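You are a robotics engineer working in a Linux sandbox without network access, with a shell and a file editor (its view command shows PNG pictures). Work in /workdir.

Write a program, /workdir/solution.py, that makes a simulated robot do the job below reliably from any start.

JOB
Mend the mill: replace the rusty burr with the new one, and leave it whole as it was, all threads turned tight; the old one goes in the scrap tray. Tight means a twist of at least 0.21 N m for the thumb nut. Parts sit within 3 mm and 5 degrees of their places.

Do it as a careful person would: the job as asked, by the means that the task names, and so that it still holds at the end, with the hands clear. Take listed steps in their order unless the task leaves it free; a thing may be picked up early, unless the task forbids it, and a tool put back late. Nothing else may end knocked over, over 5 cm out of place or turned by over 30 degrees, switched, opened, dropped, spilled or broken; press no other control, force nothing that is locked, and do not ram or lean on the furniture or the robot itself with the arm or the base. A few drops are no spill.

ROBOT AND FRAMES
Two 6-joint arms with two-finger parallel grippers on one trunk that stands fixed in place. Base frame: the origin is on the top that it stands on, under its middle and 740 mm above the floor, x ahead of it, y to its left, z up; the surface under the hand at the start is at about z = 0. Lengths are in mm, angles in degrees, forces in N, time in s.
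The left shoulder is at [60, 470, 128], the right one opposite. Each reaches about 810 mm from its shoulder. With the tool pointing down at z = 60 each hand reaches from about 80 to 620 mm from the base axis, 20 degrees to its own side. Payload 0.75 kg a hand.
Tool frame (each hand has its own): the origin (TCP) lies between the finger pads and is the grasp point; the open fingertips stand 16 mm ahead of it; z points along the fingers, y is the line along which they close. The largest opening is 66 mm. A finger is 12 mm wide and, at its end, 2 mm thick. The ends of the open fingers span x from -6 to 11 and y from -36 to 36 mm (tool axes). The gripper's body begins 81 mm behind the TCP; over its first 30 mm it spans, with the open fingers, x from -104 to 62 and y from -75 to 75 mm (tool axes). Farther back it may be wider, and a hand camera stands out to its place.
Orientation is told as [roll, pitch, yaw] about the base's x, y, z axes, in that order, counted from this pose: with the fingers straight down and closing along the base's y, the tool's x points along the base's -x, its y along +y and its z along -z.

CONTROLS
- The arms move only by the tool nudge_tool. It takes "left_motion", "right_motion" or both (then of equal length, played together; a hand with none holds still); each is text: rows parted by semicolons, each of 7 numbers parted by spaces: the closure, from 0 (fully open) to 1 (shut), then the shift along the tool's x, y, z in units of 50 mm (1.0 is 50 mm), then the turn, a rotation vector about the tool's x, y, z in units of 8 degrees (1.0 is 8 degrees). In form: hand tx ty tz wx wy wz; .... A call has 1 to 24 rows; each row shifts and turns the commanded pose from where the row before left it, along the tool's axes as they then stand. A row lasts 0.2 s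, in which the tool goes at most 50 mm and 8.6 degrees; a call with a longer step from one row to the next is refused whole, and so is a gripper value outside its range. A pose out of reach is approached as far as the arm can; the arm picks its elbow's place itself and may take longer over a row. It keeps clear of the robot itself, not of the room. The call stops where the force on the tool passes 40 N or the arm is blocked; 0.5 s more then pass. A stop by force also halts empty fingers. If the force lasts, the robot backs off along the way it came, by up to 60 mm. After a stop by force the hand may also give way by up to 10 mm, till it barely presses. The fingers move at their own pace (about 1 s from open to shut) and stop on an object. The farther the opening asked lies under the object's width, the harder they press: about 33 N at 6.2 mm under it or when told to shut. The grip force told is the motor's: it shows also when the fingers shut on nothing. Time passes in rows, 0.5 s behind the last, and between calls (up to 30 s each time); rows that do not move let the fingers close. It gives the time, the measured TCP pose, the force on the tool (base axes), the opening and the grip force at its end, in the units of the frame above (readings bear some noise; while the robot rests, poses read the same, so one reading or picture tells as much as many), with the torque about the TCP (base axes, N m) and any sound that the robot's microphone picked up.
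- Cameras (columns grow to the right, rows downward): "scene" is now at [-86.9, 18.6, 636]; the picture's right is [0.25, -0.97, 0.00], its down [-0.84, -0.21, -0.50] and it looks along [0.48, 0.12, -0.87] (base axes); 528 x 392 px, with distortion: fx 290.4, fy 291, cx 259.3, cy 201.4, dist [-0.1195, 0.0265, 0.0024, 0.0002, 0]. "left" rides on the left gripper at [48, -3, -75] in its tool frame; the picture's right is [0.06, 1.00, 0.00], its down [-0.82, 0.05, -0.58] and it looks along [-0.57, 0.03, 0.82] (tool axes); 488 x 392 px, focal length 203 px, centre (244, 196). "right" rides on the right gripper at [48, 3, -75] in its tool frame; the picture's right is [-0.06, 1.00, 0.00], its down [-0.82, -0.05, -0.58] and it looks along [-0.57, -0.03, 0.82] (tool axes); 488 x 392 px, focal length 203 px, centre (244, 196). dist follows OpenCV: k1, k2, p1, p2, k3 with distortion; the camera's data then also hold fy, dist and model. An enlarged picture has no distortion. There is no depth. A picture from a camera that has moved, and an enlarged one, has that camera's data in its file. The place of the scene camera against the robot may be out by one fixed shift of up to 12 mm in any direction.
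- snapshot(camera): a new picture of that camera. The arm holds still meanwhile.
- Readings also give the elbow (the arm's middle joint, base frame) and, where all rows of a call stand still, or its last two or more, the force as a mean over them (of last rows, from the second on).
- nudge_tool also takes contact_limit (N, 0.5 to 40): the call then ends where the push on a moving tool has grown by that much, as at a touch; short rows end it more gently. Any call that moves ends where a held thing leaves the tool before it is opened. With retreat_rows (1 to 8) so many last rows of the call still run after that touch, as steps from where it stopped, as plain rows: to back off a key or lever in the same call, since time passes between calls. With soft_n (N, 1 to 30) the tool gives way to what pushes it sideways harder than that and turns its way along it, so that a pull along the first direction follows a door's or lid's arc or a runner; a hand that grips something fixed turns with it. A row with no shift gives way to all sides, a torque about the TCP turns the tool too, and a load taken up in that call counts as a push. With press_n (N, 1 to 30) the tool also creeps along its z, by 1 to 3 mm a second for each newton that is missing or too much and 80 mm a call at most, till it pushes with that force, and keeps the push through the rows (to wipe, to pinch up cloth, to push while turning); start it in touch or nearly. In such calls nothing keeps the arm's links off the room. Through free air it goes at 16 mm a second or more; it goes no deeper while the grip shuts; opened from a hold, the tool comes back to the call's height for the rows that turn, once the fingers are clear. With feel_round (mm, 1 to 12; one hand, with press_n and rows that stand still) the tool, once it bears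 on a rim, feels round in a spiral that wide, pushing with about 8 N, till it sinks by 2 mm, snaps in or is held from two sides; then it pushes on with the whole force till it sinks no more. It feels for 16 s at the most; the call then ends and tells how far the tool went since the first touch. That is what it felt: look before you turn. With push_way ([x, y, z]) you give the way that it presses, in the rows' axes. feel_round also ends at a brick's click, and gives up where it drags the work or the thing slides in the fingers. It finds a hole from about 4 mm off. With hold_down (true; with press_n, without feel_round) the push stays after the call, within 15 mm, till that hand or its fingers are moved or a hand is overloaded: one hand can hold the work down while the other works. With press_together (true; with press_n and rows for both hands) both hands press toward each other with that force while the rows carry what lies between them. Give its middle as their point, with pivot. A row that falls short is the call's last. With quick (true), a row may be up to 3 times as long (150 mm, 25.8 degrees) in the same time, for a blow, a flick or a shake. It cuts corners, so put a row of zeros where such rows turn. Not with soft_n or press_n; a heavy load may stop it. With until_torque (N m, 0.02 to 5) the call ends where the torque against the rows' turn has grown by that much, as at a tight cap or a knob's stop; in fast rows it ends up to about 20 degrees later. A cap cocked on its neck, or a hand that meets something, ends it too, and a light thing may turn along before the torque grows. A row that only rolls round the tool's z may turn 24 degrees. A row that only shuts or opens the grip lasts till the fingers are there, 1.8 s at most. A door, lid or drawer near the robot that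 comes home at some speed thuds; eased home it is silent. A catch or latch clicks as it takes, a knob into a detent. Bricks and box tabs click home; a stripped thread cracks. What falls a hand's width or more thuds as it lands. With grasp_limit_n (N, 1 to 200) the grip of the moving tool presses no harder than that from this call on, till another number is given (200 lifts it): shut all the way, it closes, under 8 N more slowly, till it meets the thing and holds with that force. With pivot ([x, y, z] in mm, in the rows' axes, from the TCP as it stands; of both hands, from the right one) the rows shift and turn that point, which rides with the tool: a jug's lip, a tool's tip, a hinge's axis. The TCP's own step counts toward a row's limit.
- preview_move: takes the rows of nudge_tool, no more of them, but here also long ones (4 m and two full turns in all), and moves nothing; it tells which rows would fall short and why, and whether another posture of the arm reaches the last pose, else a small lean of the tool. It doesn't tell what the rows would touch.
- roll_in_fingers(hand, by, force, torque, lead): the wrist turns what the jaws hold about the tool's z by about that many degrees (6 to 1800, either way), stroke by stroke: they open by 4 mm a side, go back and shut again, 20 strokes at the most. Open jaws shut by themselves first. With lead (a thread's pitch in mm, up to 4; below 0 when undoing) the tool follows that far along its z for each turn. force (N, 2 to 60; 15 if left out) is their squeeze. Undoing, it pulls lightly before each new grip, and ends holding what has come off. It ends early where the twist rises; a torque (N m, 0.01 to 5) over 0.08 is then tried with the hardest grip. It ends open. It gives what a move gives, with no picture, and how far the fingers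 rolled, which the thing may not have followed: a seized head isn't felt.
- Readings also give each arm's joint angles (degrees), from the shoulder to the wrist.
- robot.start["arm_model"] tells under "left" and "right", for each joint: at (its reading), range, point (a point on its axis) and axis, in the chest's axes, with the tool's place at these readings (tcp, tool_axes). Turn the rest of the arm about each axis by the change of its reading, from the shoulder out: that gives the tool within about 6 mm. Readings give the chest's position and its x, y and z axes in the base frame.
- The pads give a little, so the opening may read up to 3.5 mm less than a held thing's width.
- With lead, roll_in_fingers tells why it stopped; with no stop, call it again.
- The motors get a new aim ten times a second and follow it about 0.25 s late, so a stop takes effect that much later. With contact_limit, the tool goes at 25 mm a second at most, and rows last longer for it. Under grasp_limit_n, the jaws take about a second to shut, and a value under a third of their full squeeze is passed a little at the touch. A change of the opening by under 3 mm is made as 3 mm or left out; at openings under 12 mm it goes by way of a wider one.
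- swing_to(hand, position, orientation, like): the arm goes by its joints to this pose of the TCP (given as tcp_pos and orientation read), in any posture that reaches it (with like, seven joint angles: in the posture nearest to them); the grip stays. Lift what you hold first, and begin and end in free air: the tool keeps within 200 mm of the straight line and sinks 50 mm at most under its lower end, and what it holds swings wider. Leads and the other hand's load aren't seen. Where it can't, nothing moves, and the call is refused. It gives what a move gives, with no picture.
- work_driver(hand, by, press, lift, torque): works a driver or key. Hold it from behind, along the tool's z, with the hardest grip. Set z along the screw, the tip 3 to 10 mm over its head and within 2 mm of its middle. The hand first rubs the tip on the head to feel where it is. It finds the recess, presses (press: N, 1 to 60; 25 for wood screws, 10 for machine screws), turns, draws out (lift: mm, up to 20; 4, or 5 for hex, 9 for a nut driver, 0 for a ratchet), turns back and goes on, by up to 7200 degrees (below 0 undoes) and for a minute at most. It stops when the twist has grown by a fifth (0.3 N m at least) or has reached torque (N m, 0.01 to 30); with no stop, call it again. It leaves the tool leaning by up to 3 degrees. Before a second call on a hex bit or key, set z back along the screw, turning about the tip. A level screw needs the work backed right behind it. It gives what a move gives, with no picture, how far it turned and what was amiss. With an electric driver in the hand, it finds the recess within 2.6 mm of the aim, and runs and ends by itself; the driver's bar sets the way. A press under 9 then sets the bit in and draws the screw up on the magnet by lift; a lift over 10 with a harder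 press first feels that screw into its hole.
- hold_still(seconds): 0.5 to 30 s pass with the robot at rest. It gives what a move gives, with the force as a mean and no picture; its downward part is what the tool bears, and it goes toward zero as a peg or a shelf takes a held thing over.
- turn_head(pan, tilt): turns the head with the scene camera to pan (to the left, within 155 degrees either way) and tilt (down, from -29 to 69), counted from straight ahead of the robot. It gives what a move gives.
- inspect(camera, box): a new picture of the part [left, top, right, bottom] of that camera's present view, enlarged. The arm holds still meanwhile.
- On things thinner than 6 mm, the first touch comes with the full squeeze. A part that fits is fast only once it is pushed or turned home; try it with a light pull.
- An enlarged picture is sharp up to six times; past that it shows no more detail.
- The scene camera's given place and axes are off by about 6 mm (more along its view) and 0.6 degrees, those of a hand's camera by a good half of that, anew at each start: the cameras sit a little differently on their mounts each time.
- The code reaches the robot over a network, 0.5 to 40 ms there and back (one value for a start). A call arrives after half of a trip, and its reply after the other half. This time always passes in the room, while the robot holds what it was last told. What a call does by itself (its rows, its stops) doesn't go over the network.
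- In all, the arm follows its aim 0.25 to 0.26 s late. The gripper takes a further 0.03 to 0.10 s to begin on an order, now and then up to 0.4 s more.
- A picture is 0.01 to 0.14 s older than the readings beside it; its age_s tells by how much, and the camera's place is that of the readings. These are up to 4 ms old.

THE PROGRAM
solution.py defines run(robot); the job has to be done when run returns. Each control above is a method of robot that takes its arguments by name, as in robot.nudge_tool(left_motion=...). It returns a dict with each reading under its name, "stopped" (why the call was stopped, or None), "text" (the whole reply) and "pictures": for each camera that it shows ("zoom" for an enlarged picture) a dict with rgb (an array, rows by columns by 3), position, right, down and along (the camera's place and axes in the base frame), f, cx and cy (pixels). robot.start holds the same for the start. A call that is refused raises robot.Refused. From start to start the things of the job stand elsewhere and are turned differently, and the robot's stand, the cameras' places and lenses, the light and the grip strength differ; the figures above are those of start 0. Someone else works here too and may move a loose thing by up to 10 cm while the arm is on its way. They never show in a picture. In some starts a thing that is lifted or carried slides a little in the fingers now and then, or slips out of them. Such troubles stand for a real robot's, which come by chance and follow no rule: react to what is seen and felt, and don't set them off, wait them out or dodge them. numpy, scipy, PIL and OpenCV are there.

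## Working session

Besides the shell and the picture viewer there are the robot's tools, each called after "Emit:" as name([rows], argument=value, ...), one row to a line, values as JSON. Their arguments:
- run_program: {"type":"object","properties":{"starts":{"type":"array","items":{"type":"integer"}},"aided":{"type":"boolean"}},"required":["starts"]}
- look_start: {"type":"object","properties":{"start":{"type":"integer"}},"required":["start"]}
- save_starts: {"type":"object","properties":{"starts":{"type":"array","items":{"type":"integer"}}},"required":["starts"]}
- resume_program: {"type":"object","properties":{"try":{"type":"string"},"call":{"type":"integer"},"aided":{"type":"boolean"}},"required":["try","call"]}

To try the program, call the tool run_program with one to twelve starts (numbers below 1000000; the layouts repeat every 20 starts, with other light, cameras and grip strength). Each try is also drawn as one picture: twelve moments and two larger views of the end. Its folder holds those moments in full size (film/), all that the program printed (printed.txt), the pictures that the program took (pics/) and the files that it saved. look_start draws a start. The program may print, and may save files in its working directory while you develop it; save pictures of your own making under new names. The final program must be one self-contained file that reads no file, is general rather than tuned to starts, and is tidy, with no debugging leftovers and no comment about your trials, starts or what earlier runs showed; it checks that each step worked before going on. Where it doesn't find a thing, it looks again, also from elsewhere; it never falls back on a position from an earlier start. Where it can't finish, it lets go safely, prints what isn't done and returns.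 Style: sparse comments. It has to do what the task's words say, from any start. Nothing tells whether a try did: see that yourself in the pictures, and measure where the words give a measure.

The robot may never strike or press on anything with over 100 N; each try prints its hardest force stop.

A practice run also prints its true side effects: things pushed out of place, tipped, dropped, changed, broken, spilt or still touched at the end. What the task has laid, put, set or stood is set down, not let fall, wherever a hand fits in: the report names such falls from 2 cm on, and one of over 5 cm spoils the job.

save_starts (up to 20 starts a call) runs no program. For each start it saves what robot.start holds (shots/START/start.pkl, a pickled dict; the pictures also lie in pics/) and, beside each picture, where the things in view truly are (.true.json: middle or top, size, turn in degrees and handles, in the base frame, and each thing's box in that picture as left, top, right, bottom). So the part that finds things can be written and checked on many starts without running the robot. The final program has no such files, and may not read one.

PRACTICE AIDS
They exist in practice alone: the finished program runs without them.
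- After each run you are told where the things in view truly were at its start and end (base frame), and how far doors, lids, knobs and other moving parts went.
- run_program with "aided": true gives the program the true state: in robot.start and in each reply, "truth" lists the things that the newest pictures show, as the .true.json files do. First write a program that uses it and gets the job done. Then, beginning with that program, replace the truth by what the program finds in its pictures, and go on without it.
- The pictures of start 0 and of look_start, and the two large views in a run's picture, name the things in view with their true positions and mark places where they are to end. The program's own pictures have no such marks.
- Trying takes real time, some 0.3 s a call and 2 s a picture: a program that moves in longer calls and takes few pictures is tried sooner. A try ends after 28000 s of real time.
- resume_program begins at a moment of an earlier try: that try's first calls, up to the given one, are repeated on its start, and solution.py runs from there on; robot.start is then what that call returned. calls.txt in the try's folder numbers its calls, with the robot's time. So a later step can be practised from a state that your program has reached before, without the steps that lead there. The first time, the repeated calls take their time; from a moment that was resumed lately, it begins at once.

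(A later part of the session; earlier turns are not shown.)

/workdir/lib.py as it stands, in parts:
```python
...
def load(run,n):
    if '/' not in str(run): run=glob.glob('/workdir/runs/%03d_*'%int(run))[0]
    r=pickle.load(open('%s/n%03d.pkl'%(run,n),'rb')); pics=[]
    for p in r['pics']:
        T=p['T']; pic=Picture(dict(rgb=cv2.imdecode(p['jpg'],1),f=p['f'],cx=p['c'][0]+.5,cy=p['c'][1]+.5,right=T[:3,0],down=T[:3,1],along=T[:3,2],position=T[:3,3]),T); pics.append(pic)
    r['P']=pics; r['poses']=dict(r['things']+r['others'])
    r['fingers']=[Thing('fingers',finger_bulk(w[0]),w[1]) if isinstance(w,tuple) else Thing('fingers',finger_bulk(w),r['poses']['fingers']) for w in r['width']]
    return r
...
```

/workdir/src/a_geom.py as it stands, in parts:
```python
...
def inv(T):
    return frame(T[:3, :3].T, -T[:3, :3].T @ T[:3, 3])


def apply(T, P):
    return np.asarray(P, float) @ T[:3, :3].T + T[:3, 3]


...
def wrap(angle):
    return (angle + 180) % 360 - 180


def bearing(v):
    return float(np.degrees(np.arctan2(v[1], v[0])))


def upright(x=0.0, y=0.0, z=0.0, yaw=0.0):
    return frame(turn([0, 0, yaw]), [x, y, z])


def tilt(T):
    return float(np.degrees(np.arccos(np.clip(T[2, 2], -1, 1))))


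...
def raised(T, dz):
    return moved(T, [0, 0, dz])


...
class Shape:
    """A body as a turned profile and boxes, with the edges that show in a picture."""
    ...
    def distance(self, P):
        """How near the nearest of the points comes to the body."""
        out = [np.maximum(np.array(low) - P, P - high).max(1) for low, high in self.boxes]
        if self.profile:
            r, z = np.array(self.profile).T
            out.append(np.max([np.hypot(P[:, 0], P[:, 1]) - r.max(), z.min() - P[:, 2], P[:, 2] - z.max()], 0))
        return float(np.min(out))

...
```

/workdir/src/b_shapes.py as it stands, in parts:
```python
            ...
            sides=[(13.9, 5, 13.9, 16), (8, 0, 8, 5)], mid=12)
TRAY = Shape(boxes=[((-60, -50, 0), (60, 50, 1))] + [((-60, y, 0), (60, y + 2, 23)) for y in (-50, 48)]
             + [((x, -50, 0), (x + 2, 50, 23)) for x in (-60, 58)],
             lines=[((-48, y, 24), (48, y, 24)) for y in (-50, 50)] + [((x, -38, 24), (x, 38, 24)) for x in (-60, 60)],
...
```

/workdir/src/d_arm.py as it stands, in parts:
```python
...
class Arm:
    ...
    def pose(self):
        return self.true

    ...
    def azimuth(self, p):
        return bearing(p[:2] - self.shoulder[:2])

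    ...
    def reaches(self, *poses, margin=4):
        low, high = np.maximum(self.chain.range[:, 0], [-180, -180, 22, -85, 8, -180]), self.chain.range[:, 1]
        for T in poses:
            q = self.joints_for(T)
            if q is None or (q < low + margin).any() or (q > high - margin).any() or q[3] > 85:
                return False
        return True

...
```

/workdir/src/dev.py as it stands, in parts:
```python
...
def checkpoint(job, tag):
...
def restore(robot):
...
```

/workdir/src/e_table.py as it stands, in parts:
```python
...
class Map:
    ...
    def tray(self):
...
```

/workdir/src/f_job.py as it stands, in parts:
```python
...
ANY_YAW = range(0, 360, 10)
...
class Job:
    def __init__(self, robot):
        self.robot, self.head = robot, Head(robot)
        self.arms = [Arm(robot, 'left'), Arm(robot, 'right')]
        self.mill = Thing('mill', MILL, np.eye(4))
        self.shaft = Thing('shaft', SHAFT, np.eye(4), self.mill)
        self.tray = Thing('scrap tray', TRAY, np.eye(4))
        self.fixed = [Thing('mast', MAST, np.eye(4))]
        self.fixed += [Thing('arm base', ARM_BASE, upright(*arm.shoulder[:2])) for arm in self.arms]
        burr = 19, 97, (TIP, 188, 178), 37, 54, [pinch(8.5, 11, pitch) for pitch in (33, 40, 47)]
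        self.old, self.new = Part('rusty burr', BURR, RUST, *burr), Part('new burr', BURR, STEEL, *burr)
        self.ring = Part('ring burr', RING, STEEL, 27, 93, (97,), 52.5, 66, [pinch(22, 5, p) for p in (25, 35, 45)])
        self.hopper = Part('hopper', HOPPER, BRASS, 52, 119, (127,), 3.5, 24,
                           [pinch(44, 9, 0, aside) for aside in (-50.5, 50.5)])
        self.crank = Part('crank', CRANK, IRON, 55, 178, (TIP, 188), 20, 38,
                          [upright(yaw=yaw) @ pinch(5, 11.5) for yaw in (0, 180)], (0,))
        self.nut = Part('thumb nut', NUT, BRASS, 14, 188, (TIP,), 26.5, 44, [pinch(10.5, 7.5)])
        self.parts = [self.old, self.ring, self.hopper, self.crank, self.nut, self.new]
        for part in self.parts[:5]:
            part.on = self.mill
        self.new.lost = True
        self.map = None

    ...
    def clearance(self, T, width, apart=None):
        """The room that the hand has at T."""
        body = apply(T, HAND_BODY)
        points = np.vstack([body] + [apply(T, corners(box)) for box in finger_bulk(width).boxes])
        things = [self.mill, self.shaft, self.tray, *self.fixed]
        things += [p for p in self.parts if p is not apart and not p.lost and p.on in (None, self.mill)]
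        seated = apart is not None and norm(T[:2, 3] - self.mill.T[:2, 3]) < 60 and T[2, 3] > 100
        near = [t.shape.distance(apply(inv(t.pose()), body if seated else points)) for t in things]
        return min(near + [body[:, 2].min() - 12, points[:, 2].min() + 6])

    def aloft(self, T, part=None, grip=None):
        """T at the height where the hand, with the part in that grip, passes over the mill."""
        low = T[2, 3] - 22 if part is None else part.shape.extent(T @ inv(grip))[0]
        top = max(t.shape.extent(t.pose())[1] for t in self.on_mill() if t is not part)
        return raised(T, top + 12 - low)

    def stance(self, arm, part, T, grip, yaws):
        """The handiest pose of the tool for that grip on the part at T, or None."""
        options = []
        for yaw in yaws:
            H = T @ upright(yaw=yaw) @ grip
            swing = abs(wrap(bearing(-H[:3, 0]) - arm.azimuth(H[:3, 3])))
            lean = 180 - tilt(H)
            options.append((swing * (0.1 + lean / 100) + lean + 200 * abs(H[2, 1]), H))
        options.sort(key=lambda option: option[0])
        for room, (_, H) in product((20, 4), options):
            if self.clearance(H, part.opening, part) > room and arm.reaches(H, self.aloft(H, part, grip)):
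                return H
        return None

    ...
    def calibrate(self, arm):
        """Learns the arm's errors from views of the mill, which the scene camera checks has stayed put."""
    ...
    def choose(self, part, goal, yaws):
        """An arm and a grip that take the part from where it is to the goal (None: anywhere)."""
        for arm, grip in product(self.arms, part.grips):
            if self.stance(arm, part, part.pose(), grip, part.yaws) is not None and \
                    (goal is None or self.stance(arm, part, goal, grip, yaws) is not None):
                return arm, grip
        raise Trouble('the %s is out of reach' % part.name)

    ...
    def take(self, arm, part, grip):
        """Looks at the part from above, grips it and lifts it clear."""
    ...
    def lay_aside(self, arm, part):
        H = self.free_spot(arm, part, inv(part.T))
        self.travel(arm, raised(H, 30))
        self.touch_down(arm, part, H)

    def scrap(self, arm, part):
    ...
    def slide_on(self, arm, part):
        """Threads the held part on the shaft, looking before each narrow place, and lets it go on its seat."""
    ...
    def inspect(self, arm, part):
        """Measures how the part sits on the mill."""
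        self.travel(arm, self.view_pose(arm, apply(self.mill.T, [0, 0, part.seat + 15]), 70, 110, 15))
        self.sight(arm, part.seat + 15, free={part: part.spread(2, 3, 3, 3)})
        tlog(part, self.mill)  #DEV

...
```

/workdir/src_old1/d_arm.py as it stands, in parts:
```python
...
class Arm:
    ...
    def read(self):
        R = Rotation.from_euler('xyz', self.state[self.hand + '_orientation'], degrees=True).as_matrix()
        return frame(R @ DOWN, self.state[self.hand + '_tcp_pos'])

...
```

```bash
cd /workdir; cat src/dev.py exp/g1.py build.py lib.py S.sh L.sh mont.py raw.py; ./S.sh runs/024_start1 200; ls runs/024_start1
```

```text
import pickle, base64, time, zlib
np.set_printoptions(precision=2, suppress=True, linewidth=220)
DEV = dict(n=0, calls=0, truth=None, save=True, t0=time.time())
def log(*a):
    with open('log.txt', 'a') as f:
        f.write('[%d] ' % DEV['calls'] + ' '.join(('%.2f' % x) if isinstance(x, (float, np.floating)) else str(x) for x in a) + '\n')
def show(arm):
    r, h = arm.state, arm.hand
    log('   .', h[0], r['time_s'], arm.true[:3, 3], np.array(r[h + '_orientation']), 'F', arm.force, 'tw %.2f' % arm.twist, 'w', arm.width, r[h + '_gripper_force'], *[l[:230] for l in r['text'].split('\n') if l and not l.startswith(('left_', 'right_', 'chest', 'head', 'time', 'left joints', 'right joints'))])
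def overlay(pic, things, others=()):
    im = pic.rgb[:, :, ::-1].copy()
    if things:
        for row in pic.outline(things, others):
            u, v = np.round(row[4:6]).astype(int)
            im[v:v + 2, u:u + 2] = [(255, 0, 255), (0, 255, 0), (255, 255, 0), (0, 0, 255), (255, 0, 0), (0, 128, 255), (255, 255, 255), (128, 0, 255)][int(row[0]) % 8]
    return im
def note(tag, pics, things, *a, others=()):
    DEV['n'] += 1
    log('NOTE', DEV['n'], tag, *a)
    if not DEV['save']: return
    for k, pic in enumerate(pics):
        cv2.imwrite('n%03d_%d_%s.jpg' % (DEV['n'], k, tag.replace(' ', '_')), overlay(pic, things, others))
    rec = dict(tag=tag, pics=[dict(jpg=cv2.imencode('.jpg', p.rgb, [1, 96])[1], f=p.f, c=p.c, T=p.T) for p in pics], things=[(t.name, t.pose()) for t in things], others=[(t.name, t.pose()) for t in others],
               width=[(t.on.width, t.pose()) for t in others if t.name == 'fingers'], truth=DEV['truth'])
    pickle.dump(rec, open('n%03d.pkl' % DEV['n'], 'wb'))
def truth(name):
    for t in DEV['truth'] or []:
        if t['name'] == name: return t
def tlog(*things):
    for th in things:
        t = truth({'hopper': 'bean hopper', 'crank': 'mill crank', 'mill': 'coffee mill'}.get(th.name, th.name))
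        if t: log('TRUTH', th.name, t['centre'], t['yaw'], t['tilt'], 'mill', (truth('coffee mill') or {}).get('centre'))
class Spy:
    def __init__(s, robot, start=None):
        s.robot, s.start, s.Refused = robot, start or robot.start, robot.Refused
        DEV['truth'] = robot.start.get('truth')
    def __getattr__(s, name):
        def call(**kw):
            r = getattr(s.robot, name)(**kw)
            DEV['calls'] += 1
            if r.get('truth'): DEV['truth'] = r['truth']
            return r
        return call
class Pk(pickle.Pickler):
    def persistent_id(s, o):
        if isinstance(o, Spy): return 'robot'
        if isinstance(o, type) and o.__name__ in globals() and globals()[o.__name__] is o: return 'cls ' + o.__name__
        if o is ANY_YAW: return 'cls ANY_YAW'
        if isinstance(o, Shape):
            for k, v in globals().items():
                if v is o: return 'cls ' + k
def checkpoint(job, tag):
    import io
    for v in [a.view for a in job.arms] + [job.head.view]: v.maps = {}; v.img = None
    m = job.map
    if m is not None: m.hue = m.colour = m.light = None; m.xy = m.xy.astype(np.float32)
    b = io.BytesIO(); Pk(b).dump((job, DEV['calls'], DEV['n']))
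    open('ck_%s.bin' % tag.replace(' ', '_'), 'wb').write(b.getvalue())
    if DEV.get('start') is None:
        DEV['start'] = 1; pickle.dump(job.robot.start, open('start.pkl', 'wb'))
    log('CHECKPOINT', tag, 'real %.0f' % (time.time() - DEV['t0']))
def restore(robot):
    import io
    start, blob = pickle.loads(zlib.decompress(base64.b64decode(STATE)))
    spy = Spy(robot, start)
    class U(pickle.Unpickler):
        def persistent_load(s, pid): return spy if pid == 'robot' else globals()[pid[4:]]
    job, DEV['calls'], DEV['n'] = U(io.BytesIO(blob)).load()
    return job
def run(robot):
    j=Job(Spy(robot)); j.survey(); j.search(j.new); tlog(j.new)
    a=j.arms[0]; j.calibrate(a); checkpoint(j,'cal')
    j.unscrew(a); checkpoint(j,'unscrewed')
    for p in (j.nut,j.crank,j.hopper,j.ring):
        a,g=j.choose(p,None,None); j.calibrate(a); j.take(a,p,g); j.lay_aside(a,p); checkpoint(j,p.name.split()[0])
    a,g=j.choose(j.old,raised(j.tray.T,4),ANY_YAW); j.calibrate(a); j.take(a,j.old,g); j.scrap(a,j.old); checkpoint(j,'old')
    for p in (j.new,j.ring,j.hopper,j.crank,j.nut):
        a,g=j.choose(p,j.mill.T@upright(z=p.seat),p.yaws); j.calibrate(a); j.take(a,p,g); checkpoint(j,'took'+p.name.split()[0]); j.slide_on(a,p); j.inspect(a,p); checkpoint(j,'on'+p.name.split()[0])
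import sys,glob,re,pickle,zlib,base64,io
# usage: build.py final | build.py main.py [run_dir checkpoint]
parts=sorted(glob.glob('src/[a-z]_*.py'))
src=''.join(open(p).read() for p in parts)
if sys.argv[1]=='final':
    src=''.join(l for l in src.splitlines(True) if '#DEV' not in l)
    open('solution.py','w').write(src)
else:
    src+='\n'+open('src/dev.py').read()
    if len(sys.argv)>2:
        blob=open(f'{sys.argv[2]}/ck_{sys.argv[3]}.bin','rb').read()
        st=pickle.load(open(f'{sys.argv[2]}/start.pkl','rb'))
        src+='\nSTATE=%r\n'%base64.b64encode(zlib.compress(pickle.dumps((st,blob)))).decode()
        print([l for l in open(f'{sys.argv[2]}/log.txt') if 'CHECKPOINT '+sys.argv[3].replace('_',' ')+' real' in l])
    src+='\n'+open('exp/common.py').read()+'\n'+open(sys.argv[1]).read()
    open('solution.py','w').write(src)
compile(src,'solution.py','exec')
import glob,pickle,cv2,numpy as np,os
_src=''.join(open(p).read() for p in sorted(glob.glob('/workdir/src/[a-z]_*.py')))
exec(compile(_src,'src','exec'))
exec(open('/workdir/src/dev.py').read())
def log(*a): print(*a)
from mont import mont
def load(run,n):
    if '/' not in str(run): run=glob.glob('/workdir/runs/%03d_*'%int(run))[0]
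    r=pickle.load(open('%s/n%03d.pkl'%(run,n),'rb')); pics=[]
    for p in r['pics']:
        T=p['T']; pic=Picture(dict(rgb=cv2.imdecode(p['jpg'],1),f=p['f'],cx=p['c'][0]+.5,cy=p['c'][1]+.5,right=T[:3,0],down=T[:3,1],along=T[:3,2],position=T[:3,3]),T); pics.append(pic)
    r['P']=pics; r['poses']=dict(r['things']+r['others'])
    r['fingers']=[Thing('fingers',finger_bulk(w[0]),w[1]) if isinstance(w,tuple) else Thing('fingers',finger_bulk(w),r['poses']['fingers']) for w in r['width']]
    return r
def bundle(build,x0,sig,widths=(4,2.5,1.5,1,1)):
    """build(x)-> list of (pics,things,others)"""
    names=list(x0); x=np.array([x0[n] for n in names],float); xs=x.copy(); prior=np.diag([sig[n]**-2. for n in names])
    def pts(x,masks=None):
        out=[];ms=[];k=0
        for pics,things,others in build(dict(zip(names,x))):
            for pic in pics:
                S=[]
                for t in things:
                    T=t.pose(); eye=apply(inv(T),pic.T[:3,3])
                    if masks is None: sc=pic.f/max(norm(eye-[0,0,t.shape.mid]),60)
                    else: sc=masks[k][1]
                    E=t.shape.edges(eye,sc); P=apply(T,E[:,:3]); uv=pic.project(P)
                    if masks is None:
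                        m=pic.inside(uv)
                        for o in list(things)+list(others):
                            Io=inv(o.pose()); m&=~o.shape.hides(apply(Io,pic.T[:3,3]),apply(Io,P))
                        ms.append((m,sc,uv))
                    else:
                        m=masks[k][0]
                        if len(m)!=len(uv): uv=masks[k][2]; E=np.zeros((len(m),6))
                    k+=1
                    al=unit(pic.project(apply(T,E[:,:3]+.1*E[:,3:]))-uv)
                    S.append(np.c_[np.zeros((len(uv),4)),uv,al[:,1],-al[:,0]][m])
                out.append((pic,np.vstack(S)))
        return out,ms
    for w in widths:
        V,ms=pts(x); S=np.vstack([s for _,s in V])
        met=[p.edges_across(s,int(3*w+2)) for p,s in V if len(s)]; at,st=(np.vstack([m[k] for m in met]) for k in (0,1))
        J=np.array([((np.vstack([s for _,s in pts(x+e,ms)[0]])[:,4:6]-S[:,4:6])*S[:,6:8]).sum(1) for e in 1e-4*np.eye(len(x))]).T/1e-4
        J[np.abs(J)>200]=0
        d=np.zeros(len(at))
        for _ in range(6):
            like=st*np.exp(-.5*((at-d[:,None])/w)**2); tot=like.sum(1)+1e-9; W=J.T*tot/(tot+.15)/(4*w*w); H=W@J+prior
            step=np.linalg.solve(H,W@((like*at).sum(1)/tot-d)-prior@(x-xs)); x=x+step; d=d+J@step
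    sd=np.sqrt(np.diag(np.linalg.inv(H)))
    print('match',like.max(1).mean())
    return dict(zip(names,x)),dict(zip(names,sd))
def posevars(x0,sig,name,spread):
    for k,s in enumerate(spread):
        if s: x0[name+'.%d'%k]=0; sig[name+'.%d'%k]=s
def posed(x,name,T,mid): return jog(T,np.array([x.get(name+'.%d'%k,0) for k in range(6)]),mid)
def box_lines(lo,hi):
    out=[]
    for ax in range(3):
        o=[k for k in range(3) if k!=ax]
        for a in (lo,hi):
            for b in (lo,hi):
                p=np.zeros(3);q=np.zeros(3);p[ax]=lo[ax];q[ax]=hi[ax];p[o[0]]=q[o[0]]=a[o[0]];p[o[1]]=q[o[1]]=b[o[1]]; out.append((p,q))
    return out
#!/bin/bash
# short log of a run
d=${1:-$(./L.sh)}; grep -v '    \. \|   miss \|CHECKP' $d/log.txt | cut -c1-${2:-230}
#!/bin/bash
# last run dir
ls -d /workdir/runs/* | tail -1
import sys,cv2,numpy as np
def mont(files,out,cols=3,scale=1.0,label=True):
    ims=[cv2.imread(f) if isinstance(f,str) else f for f in files]
    ims=[cv2.resize(i,None,fx=scale,fy=scale,interpolation=cv2.INTER_AREA if scale<1 else cv2.INTER_CUBIC) for i in ims]
    h=max(i.shape[0] for i in ims);w=max(i.shape[1] for i in ims)
    rows=(len(ims)+cols-1)//cols
    M=np.zeros((rows*h,cols*w,3),np.uint8)
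    for k,i in enumerate(ims):
        if label and isinstance(files[k],str): cv2.putText(i,files[k].split('/')[-1][:-4],(3,14),0,0.5,(255,0,255),1)
        M[k//cols*h:k//cols*h+i.shape[0],k%cols*w:k%cols*w+i.shape[1]]=i
    cv2.imwrite(out,M)
if __name__=='__main__':
    mont(sys.argv[3:],'pics/m.png',int(sys.argv[1]),float(sys.argv[2]))
import sys,pickle,cv2,numpy as np
from mont import mont
# raw.py cols scale run n:k ...
run=sys.argv[3]; fs=[]
for a in sys.argv[4:]:
    if '/' in a: run=a; continue
    n,k=a.split(':'); r=pickle.load(open('%s/n%03d.pkl'%(run,int(n)),'rb'))
    im=cv2.imdecode(r['pics'][int(k)]['jpg'],1)[:,:,::-1]
    f='pics/r%s_%s_%s.png'%(n,k,r['tag'].replace(' ','_')); cv2.imwrite(f,im); fs.append(f)
mont(fs,'pics/m.png',int(sys.argv[1]),float(sys.argv[2]))
[3] crank [0.41, 0.26, 0.73, 0.34]
[3] NOTE 1 mill 0.74 [266.31 137.01  -6.94] -114.03 0.34
[5] NOTE 2 mill 0.74 [266.35 137.02  -0.27] -114.04 0.05
[7] NOTE 3 recognise new burr 0.80 [228.99 359.75   6.89] 23.82 [(0.8, 24), (0.8, 24), (0.54, 123), (0.56, 145), (0.51, 144), (0.57, 148), (0.49, 147), (0.52, 4)]
[7] TRUTH new burr [224.0, 358.0, 20.0] -106.00 24 mill [260.0, 131.0, 99.0]
[9] NOTE 4 mount 0.86 [ 48.26  -1.78 -76.02]
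[12] NOTE 5 mill 0.75 [266.31 137.04   0.09] -114.01 0.03
[15] NOTE 6 sight all 0.70 mil 0.68 sha 0.55 hop 0.68 cra 0.68 thu 0.78 [280.14 160.34  -7.23] [   5.17    3.24 -115.71]
[15] learn left [ 0.6  -0.23 -0.15 -4.28 -2.44 -1.8   1.   12.29 -0.08  0.32] [ 0.   0.   0.  -0.1  0.3  0. ]
[18] NOTE 7 sight all 0.69 mil 0.67 sha 0.50 hop 0.72 cra 0.61 thu 0.61 [267.63 136.59   0.42] [  -0.15   -0.12 -113.94]
[18] learn left [ 0.59 -0.2  -0.04 -4.17 -2.57 -1.68  0.02 12.36  0.34  0.42] [ 0.3 -0.9 -0.5  0.2  0.8  0.  -0.3  0.9  0.3  0.5 -0.2  0.1]
[21] NOTE 8 sight all 0.71 mil 0.77 sha 0.51 hop 0.67 cra 0.67 thu 0.77 [265.59 137.79   0.08] [   0.15    0.21 -114.33]
[21] learn left [ 0.68 -0.23  0.01 -4.22 -2.65 -1.51  0.09 12.39  0.27  0.64] [ 0.7 -0.3 -0.5  0.3  0.3  0.5 -0.3  1.3  0.3  0.8 -0.3  0.6 -0.3 -0.8 -0.  -0.3  0.8 -0.8]
[24] NOTE 9 mill 0.75 [266.39 137.01  -0.08] -114.02 0.02
[29] NOTE 10 sight all 0.74 mil 0.63 sha 0.53 hop 0.77 cra 0.71 thu 0.63 [265.31 137.95   0.15] [   0.05    0.54 -114.27] thumb nut [ -0.2  -0.1 188.    0.2  -0.1   0. ] crank [  0.   -0.  178.   -0. 
[36] TRUTH thumb nut [260.0, 131.0, 197.0] -154.00 0 mill [260.0, 131.0, 99.0]
[36] TRUTH crank [242.0, 92.0, 194.0] -114.00 4 mill [260.0, 131.0, 99.0]
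[40] NOTE 11 sight all 0.73 mil 0.74 sha 0.60 hop 0.76 cra 0.67 thu 0.67 [266.01 137.97   0.05] [   0.2     0.41 -114.22] thumb nut [ -0.2   0.1 189.1   0.3  -0.    0. ] crank [ -0.3  -0.2 178.1   0.7
[43] TRUTH thumb nut [260.0, 131.0, 198.0] 166.00 0 mill [260.0, 131.0, 99.0]
[43] TRUTH crank [242.0, 91.0, 193.0] -114.00 5 mill [260.0, 131.0, 99.0]
[50] TRUTH thumb nut [260.0, 131.0, 199.0] 126.00 0 mill [260.0, 131.0, 99.0]
[50] TRUTH crank [242.0, 91.0, 193.0] -114.00 5 mill [260.0, 131.0, 99.0]
[54] NOTE 12 sight all 0.72 mil 0.72 sha 0.51 hop 0.75 cra 0.65 thu 0.67 [265.63 138.22   0.11] [   0.21    0.51 -114.32] thumb nut [ -0.2   0.  190.9   0.2  -0.3  -0. ] crank [ -0.4  -0.2 178.1   0.8
[58] TRUTH thumb nut [260.0, 131.0, 200.0] 85.00 0 mill [260.0, 131.0, 99.0]
[58] TRUTH crank [242.0, 91.0, 193.0] -114.00 5 mill [260.0, 131.0, 99.0]
[64] TRUTH thumb nut [260.0, 131.0, 201.0] 45.00 0 mill [260.0, 131.0, 99.0]
[64] TRUTH crank [242.0, 91.0, 193.0] -114.00 5 mill [260.0, 131.0, 99.0]
[68] NOTE 13 sight all 0.71 mil 0.68 sha 0.55 hop 0.75 cra 0.65 thu 0.66 [265.96 138.14   0.2 ] [   0.22    0.5  -114.36] thumb nut [ -0.2   0.  192.6   0.2  -0.3  -0. ] crank [ -0.4  -0.2 178.2   0.8
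[72] TRUTH thumb nut [260.0, 131.0, 202.0] 4.00 0 mill [260.0, 131.0, 99.0]
[72] TRUTH crank [242.0, 91.0, 193.0] -114.00 5 mill [260.0, 131.0, 99.0]
[78] TRUTH thumb nut [260.0, 131.0, 202.0] -39.00 0 mill [260.0, 131.0, 99.0]
[78] TRUTH crank [242.0, 91.0, 193.0] -114.00 5 mill [260.0, 131.0, 99.0]
[84] NOTE 14 sight all 0.69 mil 0.67 sha 0.37 hop 0.70 cra 0.52 thu 0.71 [266.57 137.33  -0.18] [   0.16   -0.07 -114.43] thumb nut [ -0.1  -0.4 194.4  -0.3  -0.2  -0. ]
[88] TRUTH thumb nut [261.0, 131.0, 202.0] -40.00 0 mill [260.0, 131.0, 99.0]
calls.txt
ck_cal.bin
ck_unscrewed.bin
film
film.png
log.txt
n001.pkl
n001_0_mill.jpg
n002.pkl
n002_0_mill.jpg
n003.pkl
n003_0_recognise.jpg
n004.pkl
n004_0_mount.jpg
n005.pkl
n005_0_mill.jpg
n006.pkl
n006_0_sight.jpg
n006_1_sight.jpg
n007.pkl
n007_0_sight.jpg
n007_1_sight.jpg
n008.pkl
n008_0_sight.jpg
n008_1_sight.jpg
n009.pkl
n009_0_mill.jpg
n010.pkl
n010_0_sight.jpg
n010_1_sight.jpg
n011.pkl
n011_0_sight.jpg
n011_1_sight.jpg
n012.pkl
n012_0_sight.jpg
n012_1_sight.jpg
n013.pkl
n013_0_sight.jpg
n013_1_sight.jpg
n014.pkl
n014_0_sight.jpg
n014_1_sight.jpg
pics
printed.txt
solution.py
start.pkl
```

```bash
cd /workdir; python3 - <<'E'
import re
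p='src/f_job.py'; s=open(p).read()
s=s.replace("""        near = [t.shape.distance(apply(inv(t.pose()), body if seated else points)) for t in things]
        return min(near + [body[:, 2].min() - 12, points[:, 2].min() + 6])
""","""        if body[:, 2].min() < 16 or points[:, 2].min() < -2:
            return 0.0
        return min(t.shape.distance(apply(inv(t.pose()), body if seated else points)) for t in things)
""")
open(p,'w').write(s)
E
cat > exp/g2.py <<'E'
def run(robot):
    j=restore(robot); a=j.arms[0]
    for p in (j.nut,j.crank,j.hopper,j.ring):
        a,g=j.choose(p,None,None); j.calibrate(a); j.take(a,p,g); j.lay_aside(a,p); checkpoint(j,p.name.split()[0])
    a,g=j.choose(j.old,raised(j.tray.T,4),ANY_YAW); j.calibrate(a); j.take(a,j.old,g); j.scrap(a,j.old); checkpoint(j,'old')
    for p in (j.new,j.ring,j.hopper,j.crank,j.nut):
        a,g=j.choose(p,j.mill.T@upright(z=p.seat),p.yaws); j.calibrate(a); j.take(a,p,g); checkpoint(j,'took'+p.name.split()[0]); j.slide_on(a,p); j.inspect(a,p); checkpoint(j,'on'+p.name.split()[0])
E
python3 build.py exp/g2.py runs/024_start1 unscrewed; sed -n 78,84p runs/024_start1/calls.txt | cut -c1-150
```

```text
['[80] CHECKPOINT unscrewed real 150\n']
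78 123.5 s nudge_tool
79 124.6 s nudge_tool
80 126.1 s nudge_tool
81 131.5 s nudge_tool
82 136.6 s nudge_tool
83 136.6 s snapshot
84 136.7 s inspect
```

View /workdir/runs/024_start1/film.png

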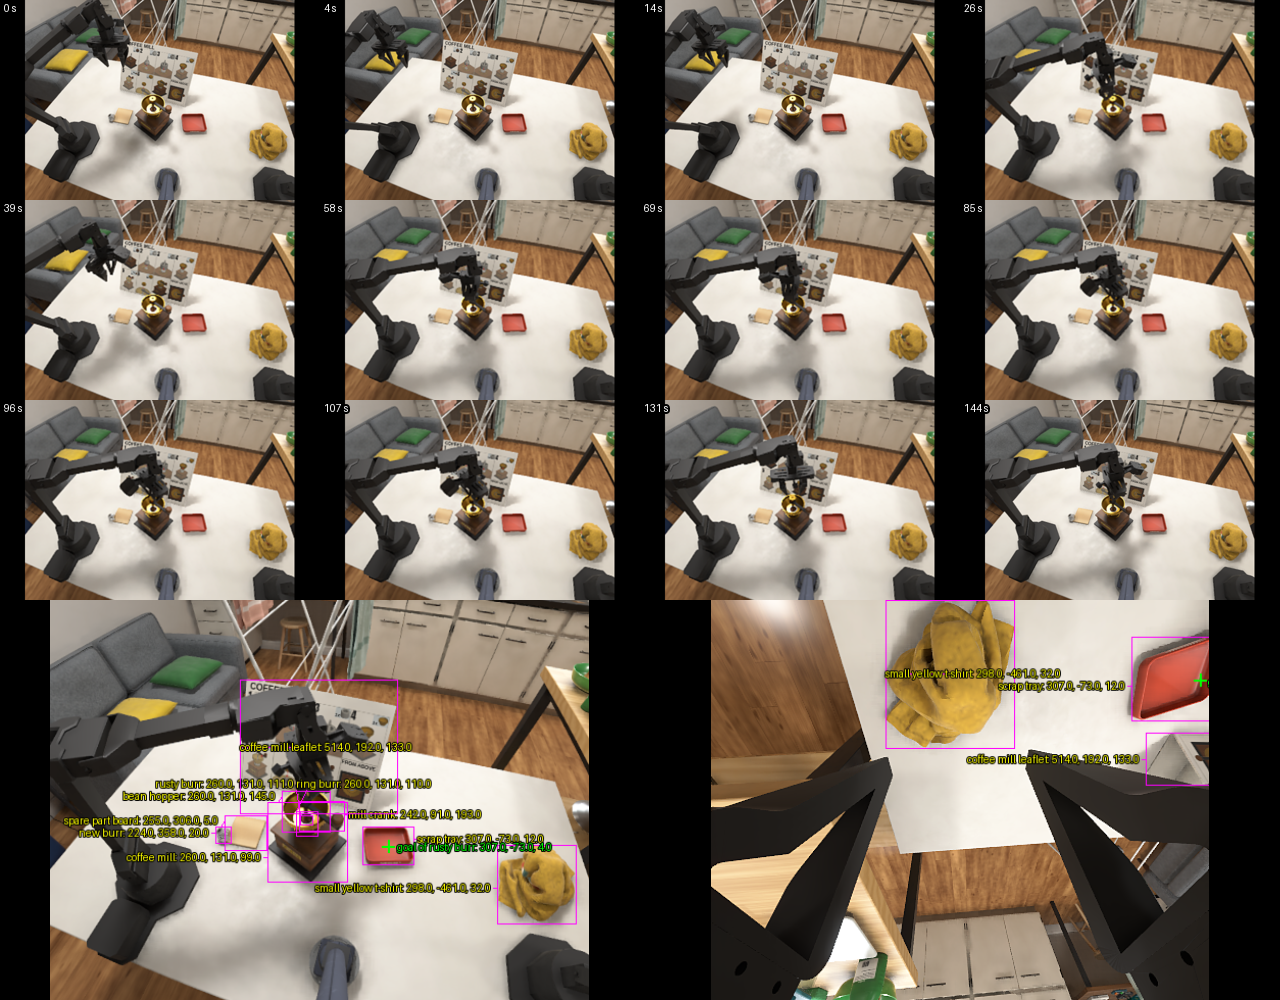

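Emit:
resume_program(try="024_start1", call=80, aided=true)

```text
start 1: the program crashed; ended at 282 s after 112 calls; force stops 0; side effects: none; picture: runs/025_start1/film.png
truly, at the start (base frame, mm): coffee mill middle [260.0, 131.0, 99.0], turned -114.0 degrees; new burr middle [224.0, 358.0, 20.0], turned -106.0 degrees; ring burr middle [260.0, 131.0, 110.0], turned -114.0 degrees; bean hopper middle [260.0, 131.0, 145.0], turned -114.0 degrees; mill crank middle [243.0, 92.0, 196.0], turned -114.0 degrees; thumb nut middle [260.0, 131.0, 196.0], turned -114.0 degrees; rusty burr middle [260.0, 131.0, 111.0], turned -114.0 degrees; mill scrap top [307.0, -73.0, 4.0], turned -74.0 degrees; small yellow t-shirt middle [298.0, -461.0, 32.0], its own corners (two of the hem, then the upper outer ends) [[219.0, -465.0, 1.0], [291.0, -457.0, 1.0], [347.0, -559.0, 1.0], [243.0, -384.0, 1.0]], the middle of its top edge [382.0, -484.0, 5.0], 21% lying open; spare part board middle [255.0, 306.0, 5.0], turned -87.0 degrees; coffee mill leaflet middle [514.0, 192.0, 133.0], turned -94.0 degrees
truly, at the end (base frame, mm): coffee mill middle [260.0, 131.0, 99.0], turned -114.0 degrees; new burr middle [224.0, 358.0, 20.0], turned -106.0 degrees; ring burr middle [139.0, -42.0, 17.0], turned -160.0 degrees; bean hopper middle [367.0, 506.0, 26.0], turned -66.0 degrees; mill crank middle [65.0, 227.0, 18.0], turned -81.0 degrees; thumb nut middle [48.0, 123.0, 8.0], turned -4.0 degrees; mill scrap top [307.0, -73.0, 4.0], turned -74.0 degrees; scrap tray middle [307.0, -73.0, 12.0], turned -74.0 degrees; small yellow t-shirt middle [298.0, -461.0, 32.0], its own corners (two of the hem, then the upper outer ends) [[219.0, -465.0, 1.0],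 [291.0, -457.0, 1.0], [347.0, -559.0, 1.0], [243.0, -384.0, 1.0]], the middle of its top edge [382.0, -484.0, 5.0], 21% lying open; spare part board middle [255.0, 306.0, 5.0], turned -87.0 degrees; coffee mill leaflet middle [514.0, 192.0, 133.0], turned -94.0 degrees
Traceback (most recent call last):
  File "solution.py", line 1389, in run
    a,g=j.choose(j.old,raised(j.tray.T,4),ANY_YAW); j.calibrate(a); j.take(a,j.old,g); j.scrap(a,j.old); checkpoint(j,'old')
        ~~~~~~~~^^^^^^^^^^^^^^^^^^^^^^^^^^^^^^^^^^
  File "solution.py", line 1060, in choose
    raise Trouble('the %s is out of reach' % part.name)
<run_path>.Trouble: the rusty burr is out of reach
```

```bash
cd /workdir; ./S.sh "" 260; grep CHECK $(./L.sh)/log.txt
```

```text
[84] NOTE 14 sight all 0.70 mil 0.68 sha 0.46 hop 0.70 cra 0.53 thu 0.72 [266.41 137.54   0.15] [   0.18    0.09 -114.45] thumb nut [ -0.1  -0.3 194.3  -0.1   0.   -0. ]
[88] TRUTH thumb nut [260.0, 131.0, 202.0] -38.00 0 mill [260.0, 131.0, 99.0]
[93] held thumb nut 0.86 [-0.16  0.11  0.45 -0.25 -0.02 -0.  ] at [ 1.97  0.11 18.79]
[100] down thumb nut [ 54.57 129.12  -0.23] 0.35
[103] TRUTH thumb nut [48.0, 123.0, 8.0] -4.00 0 mill [260.0, 131.0, 99.0]
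[107] NOTE 15 sight all 0.77 mil 0.64 sha 0.44 hop 0.79 cra 0.78 [266.39 136.76  -0.07] [  -0.02   -0.14 -114.23] crank [ -0.5  -0.1 179.    0.4   5.   -0. ]
[110] TRUTH crank [242.0, 91.0, 193.0] -114.00 5 mill [260.0, 131.0, 99.0]
[120] held crank 0.78 [-0.5  -0.05  0.58  0.38 -0.86 -0.06] at [ 3.26 -0.05 15.88]
[125] down crank [ 63.16 275.02   0.02] 0.07
[128] TRUTH crank [65.0, 227.0, 18.0] -81.00 0 mill [260.0, 131.0, 99.0]
[131] NOTE 16 sight all 0.66 mil 0.77 sha 0.69 hop 0.63 [266.08 138.04   0.44] [   0.18    0.16 -114.27] hopper [ -0.3   1.2 118.3   1.    0.3   0. ]
[134] TRUTH hopper [261.0, 129.0, 145.0] -116.00 0 mill [260.0, 131.0, 99.0]
[147] held hopper 0.65 [-3.72  1.1   0.66 -0.9  -0.22  0.51] at [-0.62 51.6  53.7 ]
[152] down hopper [371.28 504.52   0.29] 0.36
[155] TRUTH hopper [367.0, 506.0, 26.0] -66.00 0 mill [260.0, 131.0, 99.0]
[159] NOTE 17 sight all 0.77 mil 0.78 sha 0.73 rus 0.74 rin 0.76 [266.1  138.     0.09] [   0.09    0.25 -114.16] ring burr [ 1.5 -0.4 93.1  0.1 -0.3  0. ]
[163] TRUTH ring burr [259.0, 130.0, 110.0] -115.00 0 mill [260.0, 131.0, 99.0]
[183] held ring burr 0.77 [-0.18  0.11  0.53 -0.31 -0.11  0.15] at [12.03  0.11 25.88]
[189] down ring burr [145.59 -36.15  -0.17] 0.32
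[192] TRUTH ring burr [139.0, -42.0, 17.0] -160.00 0 mill [260.0, 131.0, 99.0]
[103] CHECKPOINT thumb real 186
[128] CHECKPOINT crank real 229
[155] CHECKPOINT hopper real 280
[192] CHECKPOINT ring real 347
```

View /workdir/runs/025_start1/film.png

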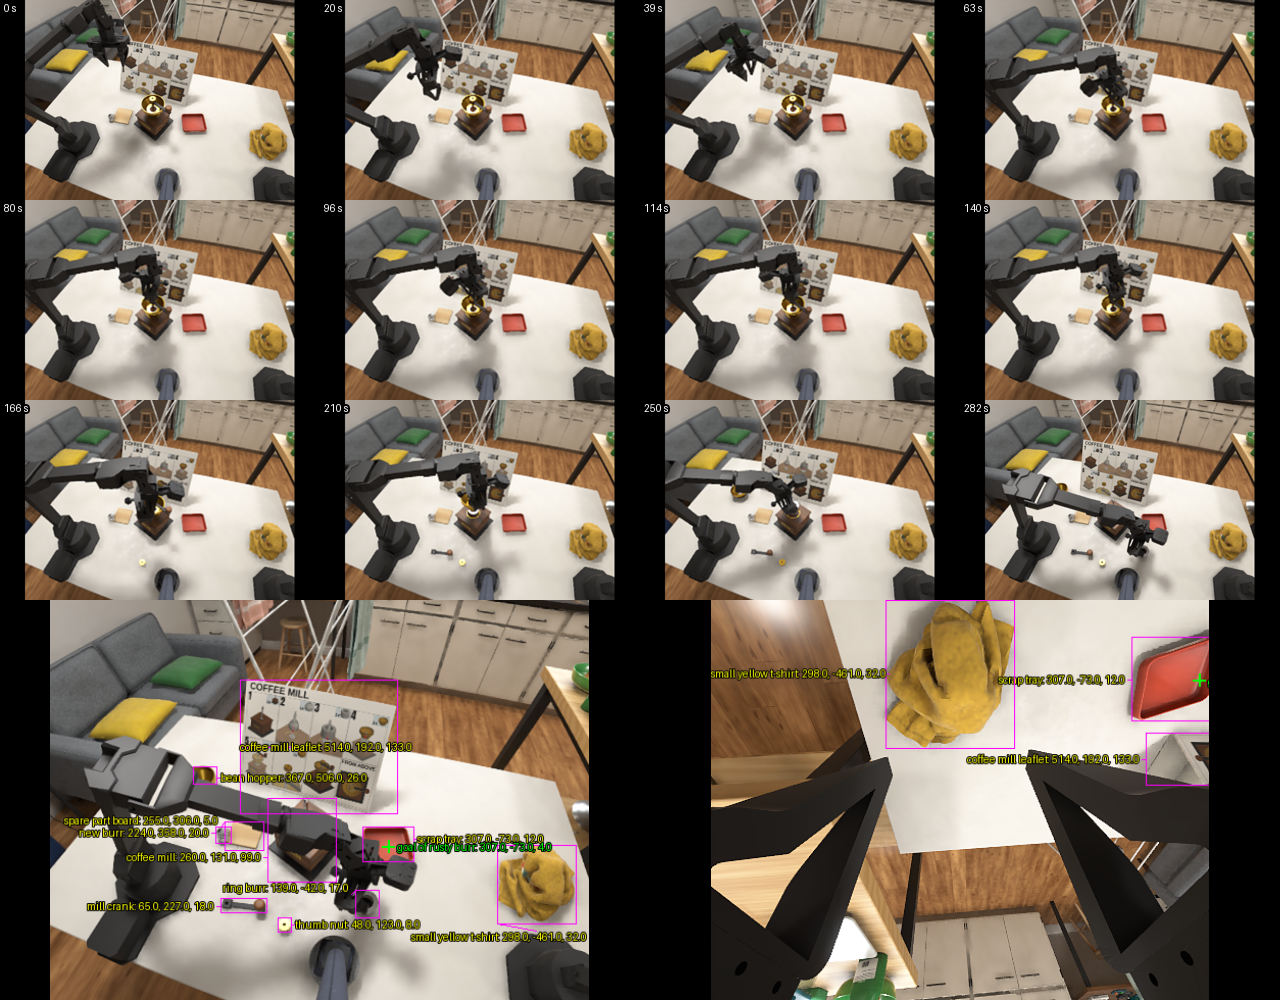

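```bash
cd /workdir; cat >> lib.py <<'E'
def ck(run,tag):
    import io
    if '/' not in str(run): run=glob.glob('/workdir/runs/%03d_*'%int(run))[0]
    class R: start=pickle.load(open(run+'/start.pkl','rb')); Refused=Exception
    class U(pickle.Unpickler):
        def persistent_load(s,pid): return R if pid=='robot' else globals()[pid[4:]]
    return U(open(run+'/ck_%s.bin'%tag,'rb')).load()[0]
E
cat > t8.py <<'E'
from lib import *
j=ck(25,'ring')
p=j.old
print(j.tray.T[:3,3], bearing(j.tray.T[:3,0]))
for arm in j.arms:
  for g in p.grips:
    for name,T in (('mill',p.pose()),('tray',raised(j.tray.T,4))):
        res=[]
        for yaw in range(0,360,30):
            H=T@upright(yaw=yaw)@g
            res.append('%d:%.0f/%d/%d'%(wrap(bearing(-H[:3,0])-arm.azimuth(H[:3,3])),j.clearance(H,p.opening,p),arm.reaches(H),arm.reaches(j.aloft(H,p,g))))
        print(arm.hand,round(180-tilt(g)),name,' '.join(res))
E
python3 t8.py
```

```text
[311.13 -67.05   0.  ] 106.38954162597656
left 33 mill -56:20/1/1 -26:20/1/1 4:20/1/1 34:20/1/1 64:20/1/1 94:20/1/1 124:20/1/1 154:20/1/0 -176:20/0/0 -146:20/1/0 -116:20/1/1 -86:20/1/1
left 33 tray 171:3/0/0 -158:1/0/0 -128:3/0/0 -99:3/0/0 -68:3/1/0 -38:1/1/1 -8:3/1/1 21:1/1/1 51:3/1/0 81:3/1/0 111:3/0/0 141:1/0/0
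left 40 mill -56:20/1/1 -26:20/1/1 4:20/1/1 34:20/1/1 64:20/1/1 94:20/1/1 124:20/1/0 154:20/1/0 -176:20/0/0 -146:20/1/0 -116:20/1/1 -86:20/1/1
left 40 tray 171:2/0/0 -158:0/0/0 -129:1/0/0 -99:2/0/0 -69:1/1/0 -38:0/1/1 -8:2/1/1 21:-1/1/1 51:1/1/1 81:2/0/0 111:1/0/0 141:0/0/0
left 47 mill -56:18/1/1 -26:18/1/1 4:18/0/1 34:18/1/1 64:18/1/1 94:18/1/1 124:18/1/0 154:18/0/0 -176:18/0/0 -146:18/0/0 -116:18/1/1 -86:18/1/1
left 47 tray 171:2/0/0 -158:0/0/0 -129:2/0/0 -99:2/0/0 -69:2/1/0 -39:-2/1/1 -8:-1/1/1 21:-3/1/1 51:2/1/1 81:2/0/0 111:2/0/0 141:0/0/0
right 33 mill 174:20/0/0 -155:20/0/0 -125:20/0/0 -95:20/0/0 -65:20/0/0 -35:20/1/0 -5:20/1/1 24:20/1/0 54:20/0/0 84:20/0/0 114:20/0/0 144:20/0/0
right 33 tray 48:3/1/1 78:1/1/1 108:3/1/1 138:3/1/0 168:3/1/0 -161:1/1/0 -132:3/1/0 -102:1/1/1 -72:3/1/1 -41:3/1/1 -11:3/1/1 18:1/1/1
right 40 mill 174:20/0/0 -155:20/0/0 -125:20/0/0 -95:20/0/0 -65:20/0/0 -35:20/1/1 -5:20/1/1 24:20/1/1 54:20/1/0 85:20/0/0 114:20/0/0 144:20/0/0
right 40 tray 48:2/1/1 78:0/1/1 108:1/1/1 138:2/1/0 168:1/0/0 -161:0/0/0 -132:2/1/0 -102:-1/1/1 -72:1/1/1 -42:2/1/1 -11:1/0/1 18:0/1/1
right 47 mill 174:18/0/0 -155:18/0/0 -125:18/0/0 -95:18/0/0 -65:18/0/0 -35:18/1/1 -5:18/1/1 24:18/1/1 55:18/1/0 85:18/0/0 115:18/0/0 144:18/0/0
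right 47 tray 48:2/1/1 79:0/1/1 108:2/1/1 138:2/0/0 168:2/0/0 -161:-2/0/0 -132:-1/1/0 -102:-3/1/1 -72:2/1/1 -42:2/1/1 -11:2/0/1 18:0/0/1
```

```bash
cd /workdir; sed -i 's/burr = 19, 97, (TIP, 188, 178), 37, 54,/burr = 19, 97, (TIP, 188, 178), 37, 50,/; s/for room, (_, H) in product((20, 4), options):/for room, (_, H) in product((15, 3), options):/' src/f_job.py
cat > exp/g2.py <<'E'
def run(robot):
    j=restore(robot); a=j.arms[0]; j.old.opening=j.new.opening=50
    a,g=j.choose(j.old,raised(j.tray.T,4),ANY_YAW); j.calibrate(a); j.take(a,j.old,g); j.scrap(a,j.old); checkpoint(j,'old')
    for p in (j.new,j.ring,j.hopper,j.crank,j.nut):
        a,g=j.choose(p,j.mill.T@upright(z=p.seat),p.yaws); j.calibrate(a); j.take(a,p,g); checkpoint(j,'took'+p.name.split()[0]); j.slide_on(a,p); j.inspect(a,p); checkpoint(j,'on'+p.name.split()[0])
E
python3 build.py exp/g2.py runs/025_start1 ring; tail -3 runs/025_start1/calls.txt
```

```text
['[192] CHECKPOINT ring real 347\n']
190 279.1 s nudge_tool
191 280.2 s nudge_tool
192 282.1 s nudge_tool
```

Emit:
resume_program(try="025_start1", call=192, aided=true)

```text
start 1: the program crashed; ended at 282 s after 0 calls; force stops 0; side effects: none; picture: runs/026_start1/film.png
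truly, at the start (base frame, mm): coffee mill middle [260.0, 131.0, 99.0], turned -114.0 degrees; new burr middle [224.0, 358.0, 20.0], turned -106.0 degrees; ring burr middle [260.0, 131.0, 110.0], turned -114.0 degrees; bean hopper middle [260.0, 131.0, 145.0], turned -114.0 degrees; mill crank middle [243.0, 92.0, 196.0], turned -114.0 degrees; thumb nut middle [260.0, 131.0, 196.0], turned -114.0 degrees; rusty burr middle [260.0, 131.0, 111.0], turned -114.0 degrees; mill scrap top [307.0, -73.0, 4.0], turned -74.0 degrees; small yellow t-shirt middle [298.0, -461.0, 32.0], its own corners (two of the hem, then the upper outer ends) [[219.0, -465.0, 1.0], [291.0, -457.0, 1.0], [347.0, -559.0, 1.0], [243.0, -384.0, 1.0]], the middle of its top edge [382.0, -484.0, 5.0], 21% lying open; spare part board middle [255.0, 306.0, 5.0], turned -87.0 degrees; coffee mill leaflet middle [514.0, 192.0, 133.0], turned -94.0 degrees
truly, at the end (base frame, mm): coffee mill middle [260.0, 131.0, 99.0], turned -114.0 degrees; new burr middle [224.0, 358.0, 20.0], turned -106.0 degrees; ring burr middle [140.0, -42.0, 17.0], turned -160.0 degrees; bean hopper middle [365.0, 499.0, 26.0], turned -65.0 degrees; mill crank middle [65.0, 227.0, 18.0], turned -81.0 degrees; thumb nut middle [48.0, 123.0, 8.0], turned -4.0 degrees; rusty burr middle [260.0, 131.0, 111.0], turned -114.0 degrees; mill scrap top [307.0, -73.0, 4.0], turned -74.0 degrees; scrap tray middle [307.0, -73.0, 12.0], turned -74.0 degrees; small yellow t-shirt middle [298.0, -461.0, 32.0], its own corners (two of the hem, then the upper outer ends) [[219.0, -465.0, 1.0], [291.0, -457.0, 1.0], [347.0, -559.0, 1.0], [243.0, -384.0, 1.0]], the middle of its top edge [382.0, -484.0, 5.0], 21% lying open; spare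 part board middle [255.0, 306.0, 5.0], turned -87.0 degrees; coffee mill leaflet middle [514.0, 192.0, 133.0], turned -94.0 degrees
Traceback (most recent call last):
  File "solution.py", line 1387, in run
    a,g=j.choose(j.old,raised(j.tray.T,4),ANY_YAW); j.calibrate(a); j.take(a,j.old,g); j.scrap(a,j.old); checkpoint(j,'old')
        ~~~~~~~~^^^^^^^^^^^^^^^^^^^^^^^^^^^^^^^^^^
  File "solution.py", line 1060, in choose
    raise Trouble('the %s is out of reach' % part.name)
<run_path>.Trouble: the rusty burr is out of reach
```

```bash
cd /workdir; python3 - <<'E'
p='src/b_shapes.py'; s=open(p).read()
s=s.replace("""TRAY = Shape(boxes=[((-60, -50, 0), (60, 50, 1))] + [((-60, y, 0), (60, y + 2, 23)) for y in (-50, 48)]
""","""TRAY = Shape(boxes=[((-60, y, 0), (60, y + 2, 23)) for y in (-50, 48)]
""")
open(p,'w').write(s)
E
sed -i 's/^p=j.old/p=j.old; p.opening=50/' t8.py; python3 t8.py | grep tray; python3 build.py exp/g2.py runs/025_start1 ring
```

```text
left 33 tray 171:3/0/0 -158:2/0/0 -128:3/0/0 -99:6/0/0 -68:3/1/0 -38:2/1/1 -8:3/1/1 21:2/1/1 51:3/1/0 81:6/1/0 111:3/0/0 141:2/0/0
left 40 tray 171:2/0/0 -158:2/0/0 -129:-0/0/0 -99:6/0/0 -69:-0/1/0 -38:2/1/1 -8:2/1/1 21:-1/1/1 51:-0/1/1 81:6/0/0 111:-0/0/0 141:2/0/0
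left 47 tray 171:2/0/0 -158:0/0/0 -129:0/0/0 -99:6/0/0 -69:0/1/0 -39:-2/1/1 -8:-1/1/1 21:-3/1/1 51:0/1/1 81:6/0/0 111:0/0/0 141:0/0/0
right 33 tray 48:3/1/1 78:2/1/1 108:3/1/1 138:6/1/0 168:3/1/0 -161:2/1/0 -132:3/1/0 -102:2/1/1 -72:3/1/1 -41:6/1/1 -11:3/1/1 18:2/1/1
right 40 tray 48:2/1/1 78:2/1/1 108:-0/1/1 138:6/1/0 168:-0/0/0 -161:2/0/0 -132:2/1/0 -102:-1/1/1 -72:-0/1/1 -42:6/1/1 -11:-0/0/1 18:2/1/1
right 47 tray 48:2/1/1 79:0/1/1 108:0/1/1 138:6/0/0 168:0/0/0 -161:-2/0/0 -132:-1/1/0 -102:-3/1/1 -72:0/1/1 -42:6/1/1 -11:0/0/1 18:0/0/1
['[192] CHECKPOINT ring real 347\n']
```

```bash
cd /workdir; sed -i 's/for room, (_, H) in product((15, 3), options):/for room, (_, H) in product((15, 4, 1), options):/' src/f_job.py; python3 - <<'E'
from lib import *
j=ck(25,'ring'); j.old.opening=50
a,g=j.choose(j.old,raised(j.tray.T,4),ANY_YAW); print(a.hand,180-tilt(g))
for p in (j.new,j.ring,j.hopper,j.crank,j.nut):
    a,g=j.choose(p,j.mill.T@upright(z=p.seat),p.yaws); print(p.name,a.hand,180-tilt(g))
E
python3 build.py exp/g2.py runs/025_start1 ring
```

```text
left 32.99999999999997
new burr left 32.99999999999997
ring burr left 24.99999999999997
hopper left 0.0
crank left 0.0
thumb nut left 0.0
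['[192] CHECKPOINT ring real 347\n']
```

Emit:
resume_program(try="025_start1", call=192, aided=true)

```text
start 1: the program ran to its end; ended at 556 s after 206 calls; force stops 0; side effects: none; picture: runs/027_start1/film.png
truly, at the start (base frame, mm): coffee mill middle [260.0, 131.0, 99.0], turned -114.0 degrees; new burr middle [224.0, 358.0, 20.0], turned -106.0 degrees; ring burr middle [260.0, 131.0, 110.0], turned -114.0 degrees; bean hopper middle [260.0, 131.0, 145.0], turned -114.0 degrees; mill crank middle [243.0, 92.0, 196.0], turned -114.0 degrees; thumb nut middle [260.0, 131.0, 196.0], turned -114.0 degrees; rusty burr middle [260.0, 131.0, 111.0], turned -114.0 degrees; mill scrap top [307.0, -73.0, 4.0], turned -74.0 degrees; small yellow t-shirt middle [298.0, -461.0, 32.0], its own corners (two of the hem, then the upper outer ends) [[219.0, -465.0, 1.0], [291.0, -457.0, 1.0], [347.0, -559.0, 1.0], [243.0, -384.0, 1.0]], the middle of its top edge [382.0, -484.0, 5.0], 21% lying open; spare part board middle [255.0, 306.0, 5.0], turned -87.0 degrees; coffee mill leaflet middle [514.0, 192.0, 133.0], turned -94.0 degrees
truly, at the end (base frame, mm): coffee mill middle [260.0, 131.0, 99.0], turned -114.0 degrees; new burr middle [260.0, 131.0, 111.0], turned 64.0 degrees; ring burr middle [261.0, 130.0, 110.0], turned -123.0 degrees; bean hopper middle [260.0, 130.0, 145.0], turned -122.0 degrees; mill crank middle [243.0, 91.0, 193.0], turned -114.0 degrees; thumb nut middle [260.0, 131.0, 202.0], turned -38.0 degrees; rusty burr middle [307.0, -74.0, 18.0], turned -123.0 degrees; mill scrap top [307.0, -73.0, 4.0], turned -74.0 degrees; small yellow t-shirt middle [298.0, -461.0, 32.0], its own corners (two of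 the hem, then the upper outer ends) [[219.0, -465.0, 1.0], [291.0, -457.0, 1.0], [347.0, -559.0, 1.0], [243.0, -384.0, 1.0]], the middle of its top edge [382.0, -484.0, 5.0], 21% lying open; spare part board middle [254.0, 306.0, 5.0], turned -87.0 degrees; coffee mill leaflet middle [514.0, 192.0, 133.0], turned -94.0 degrees; scrap tray middle [307.0, -73.0, 12.0], turned -74.0 degrees
```

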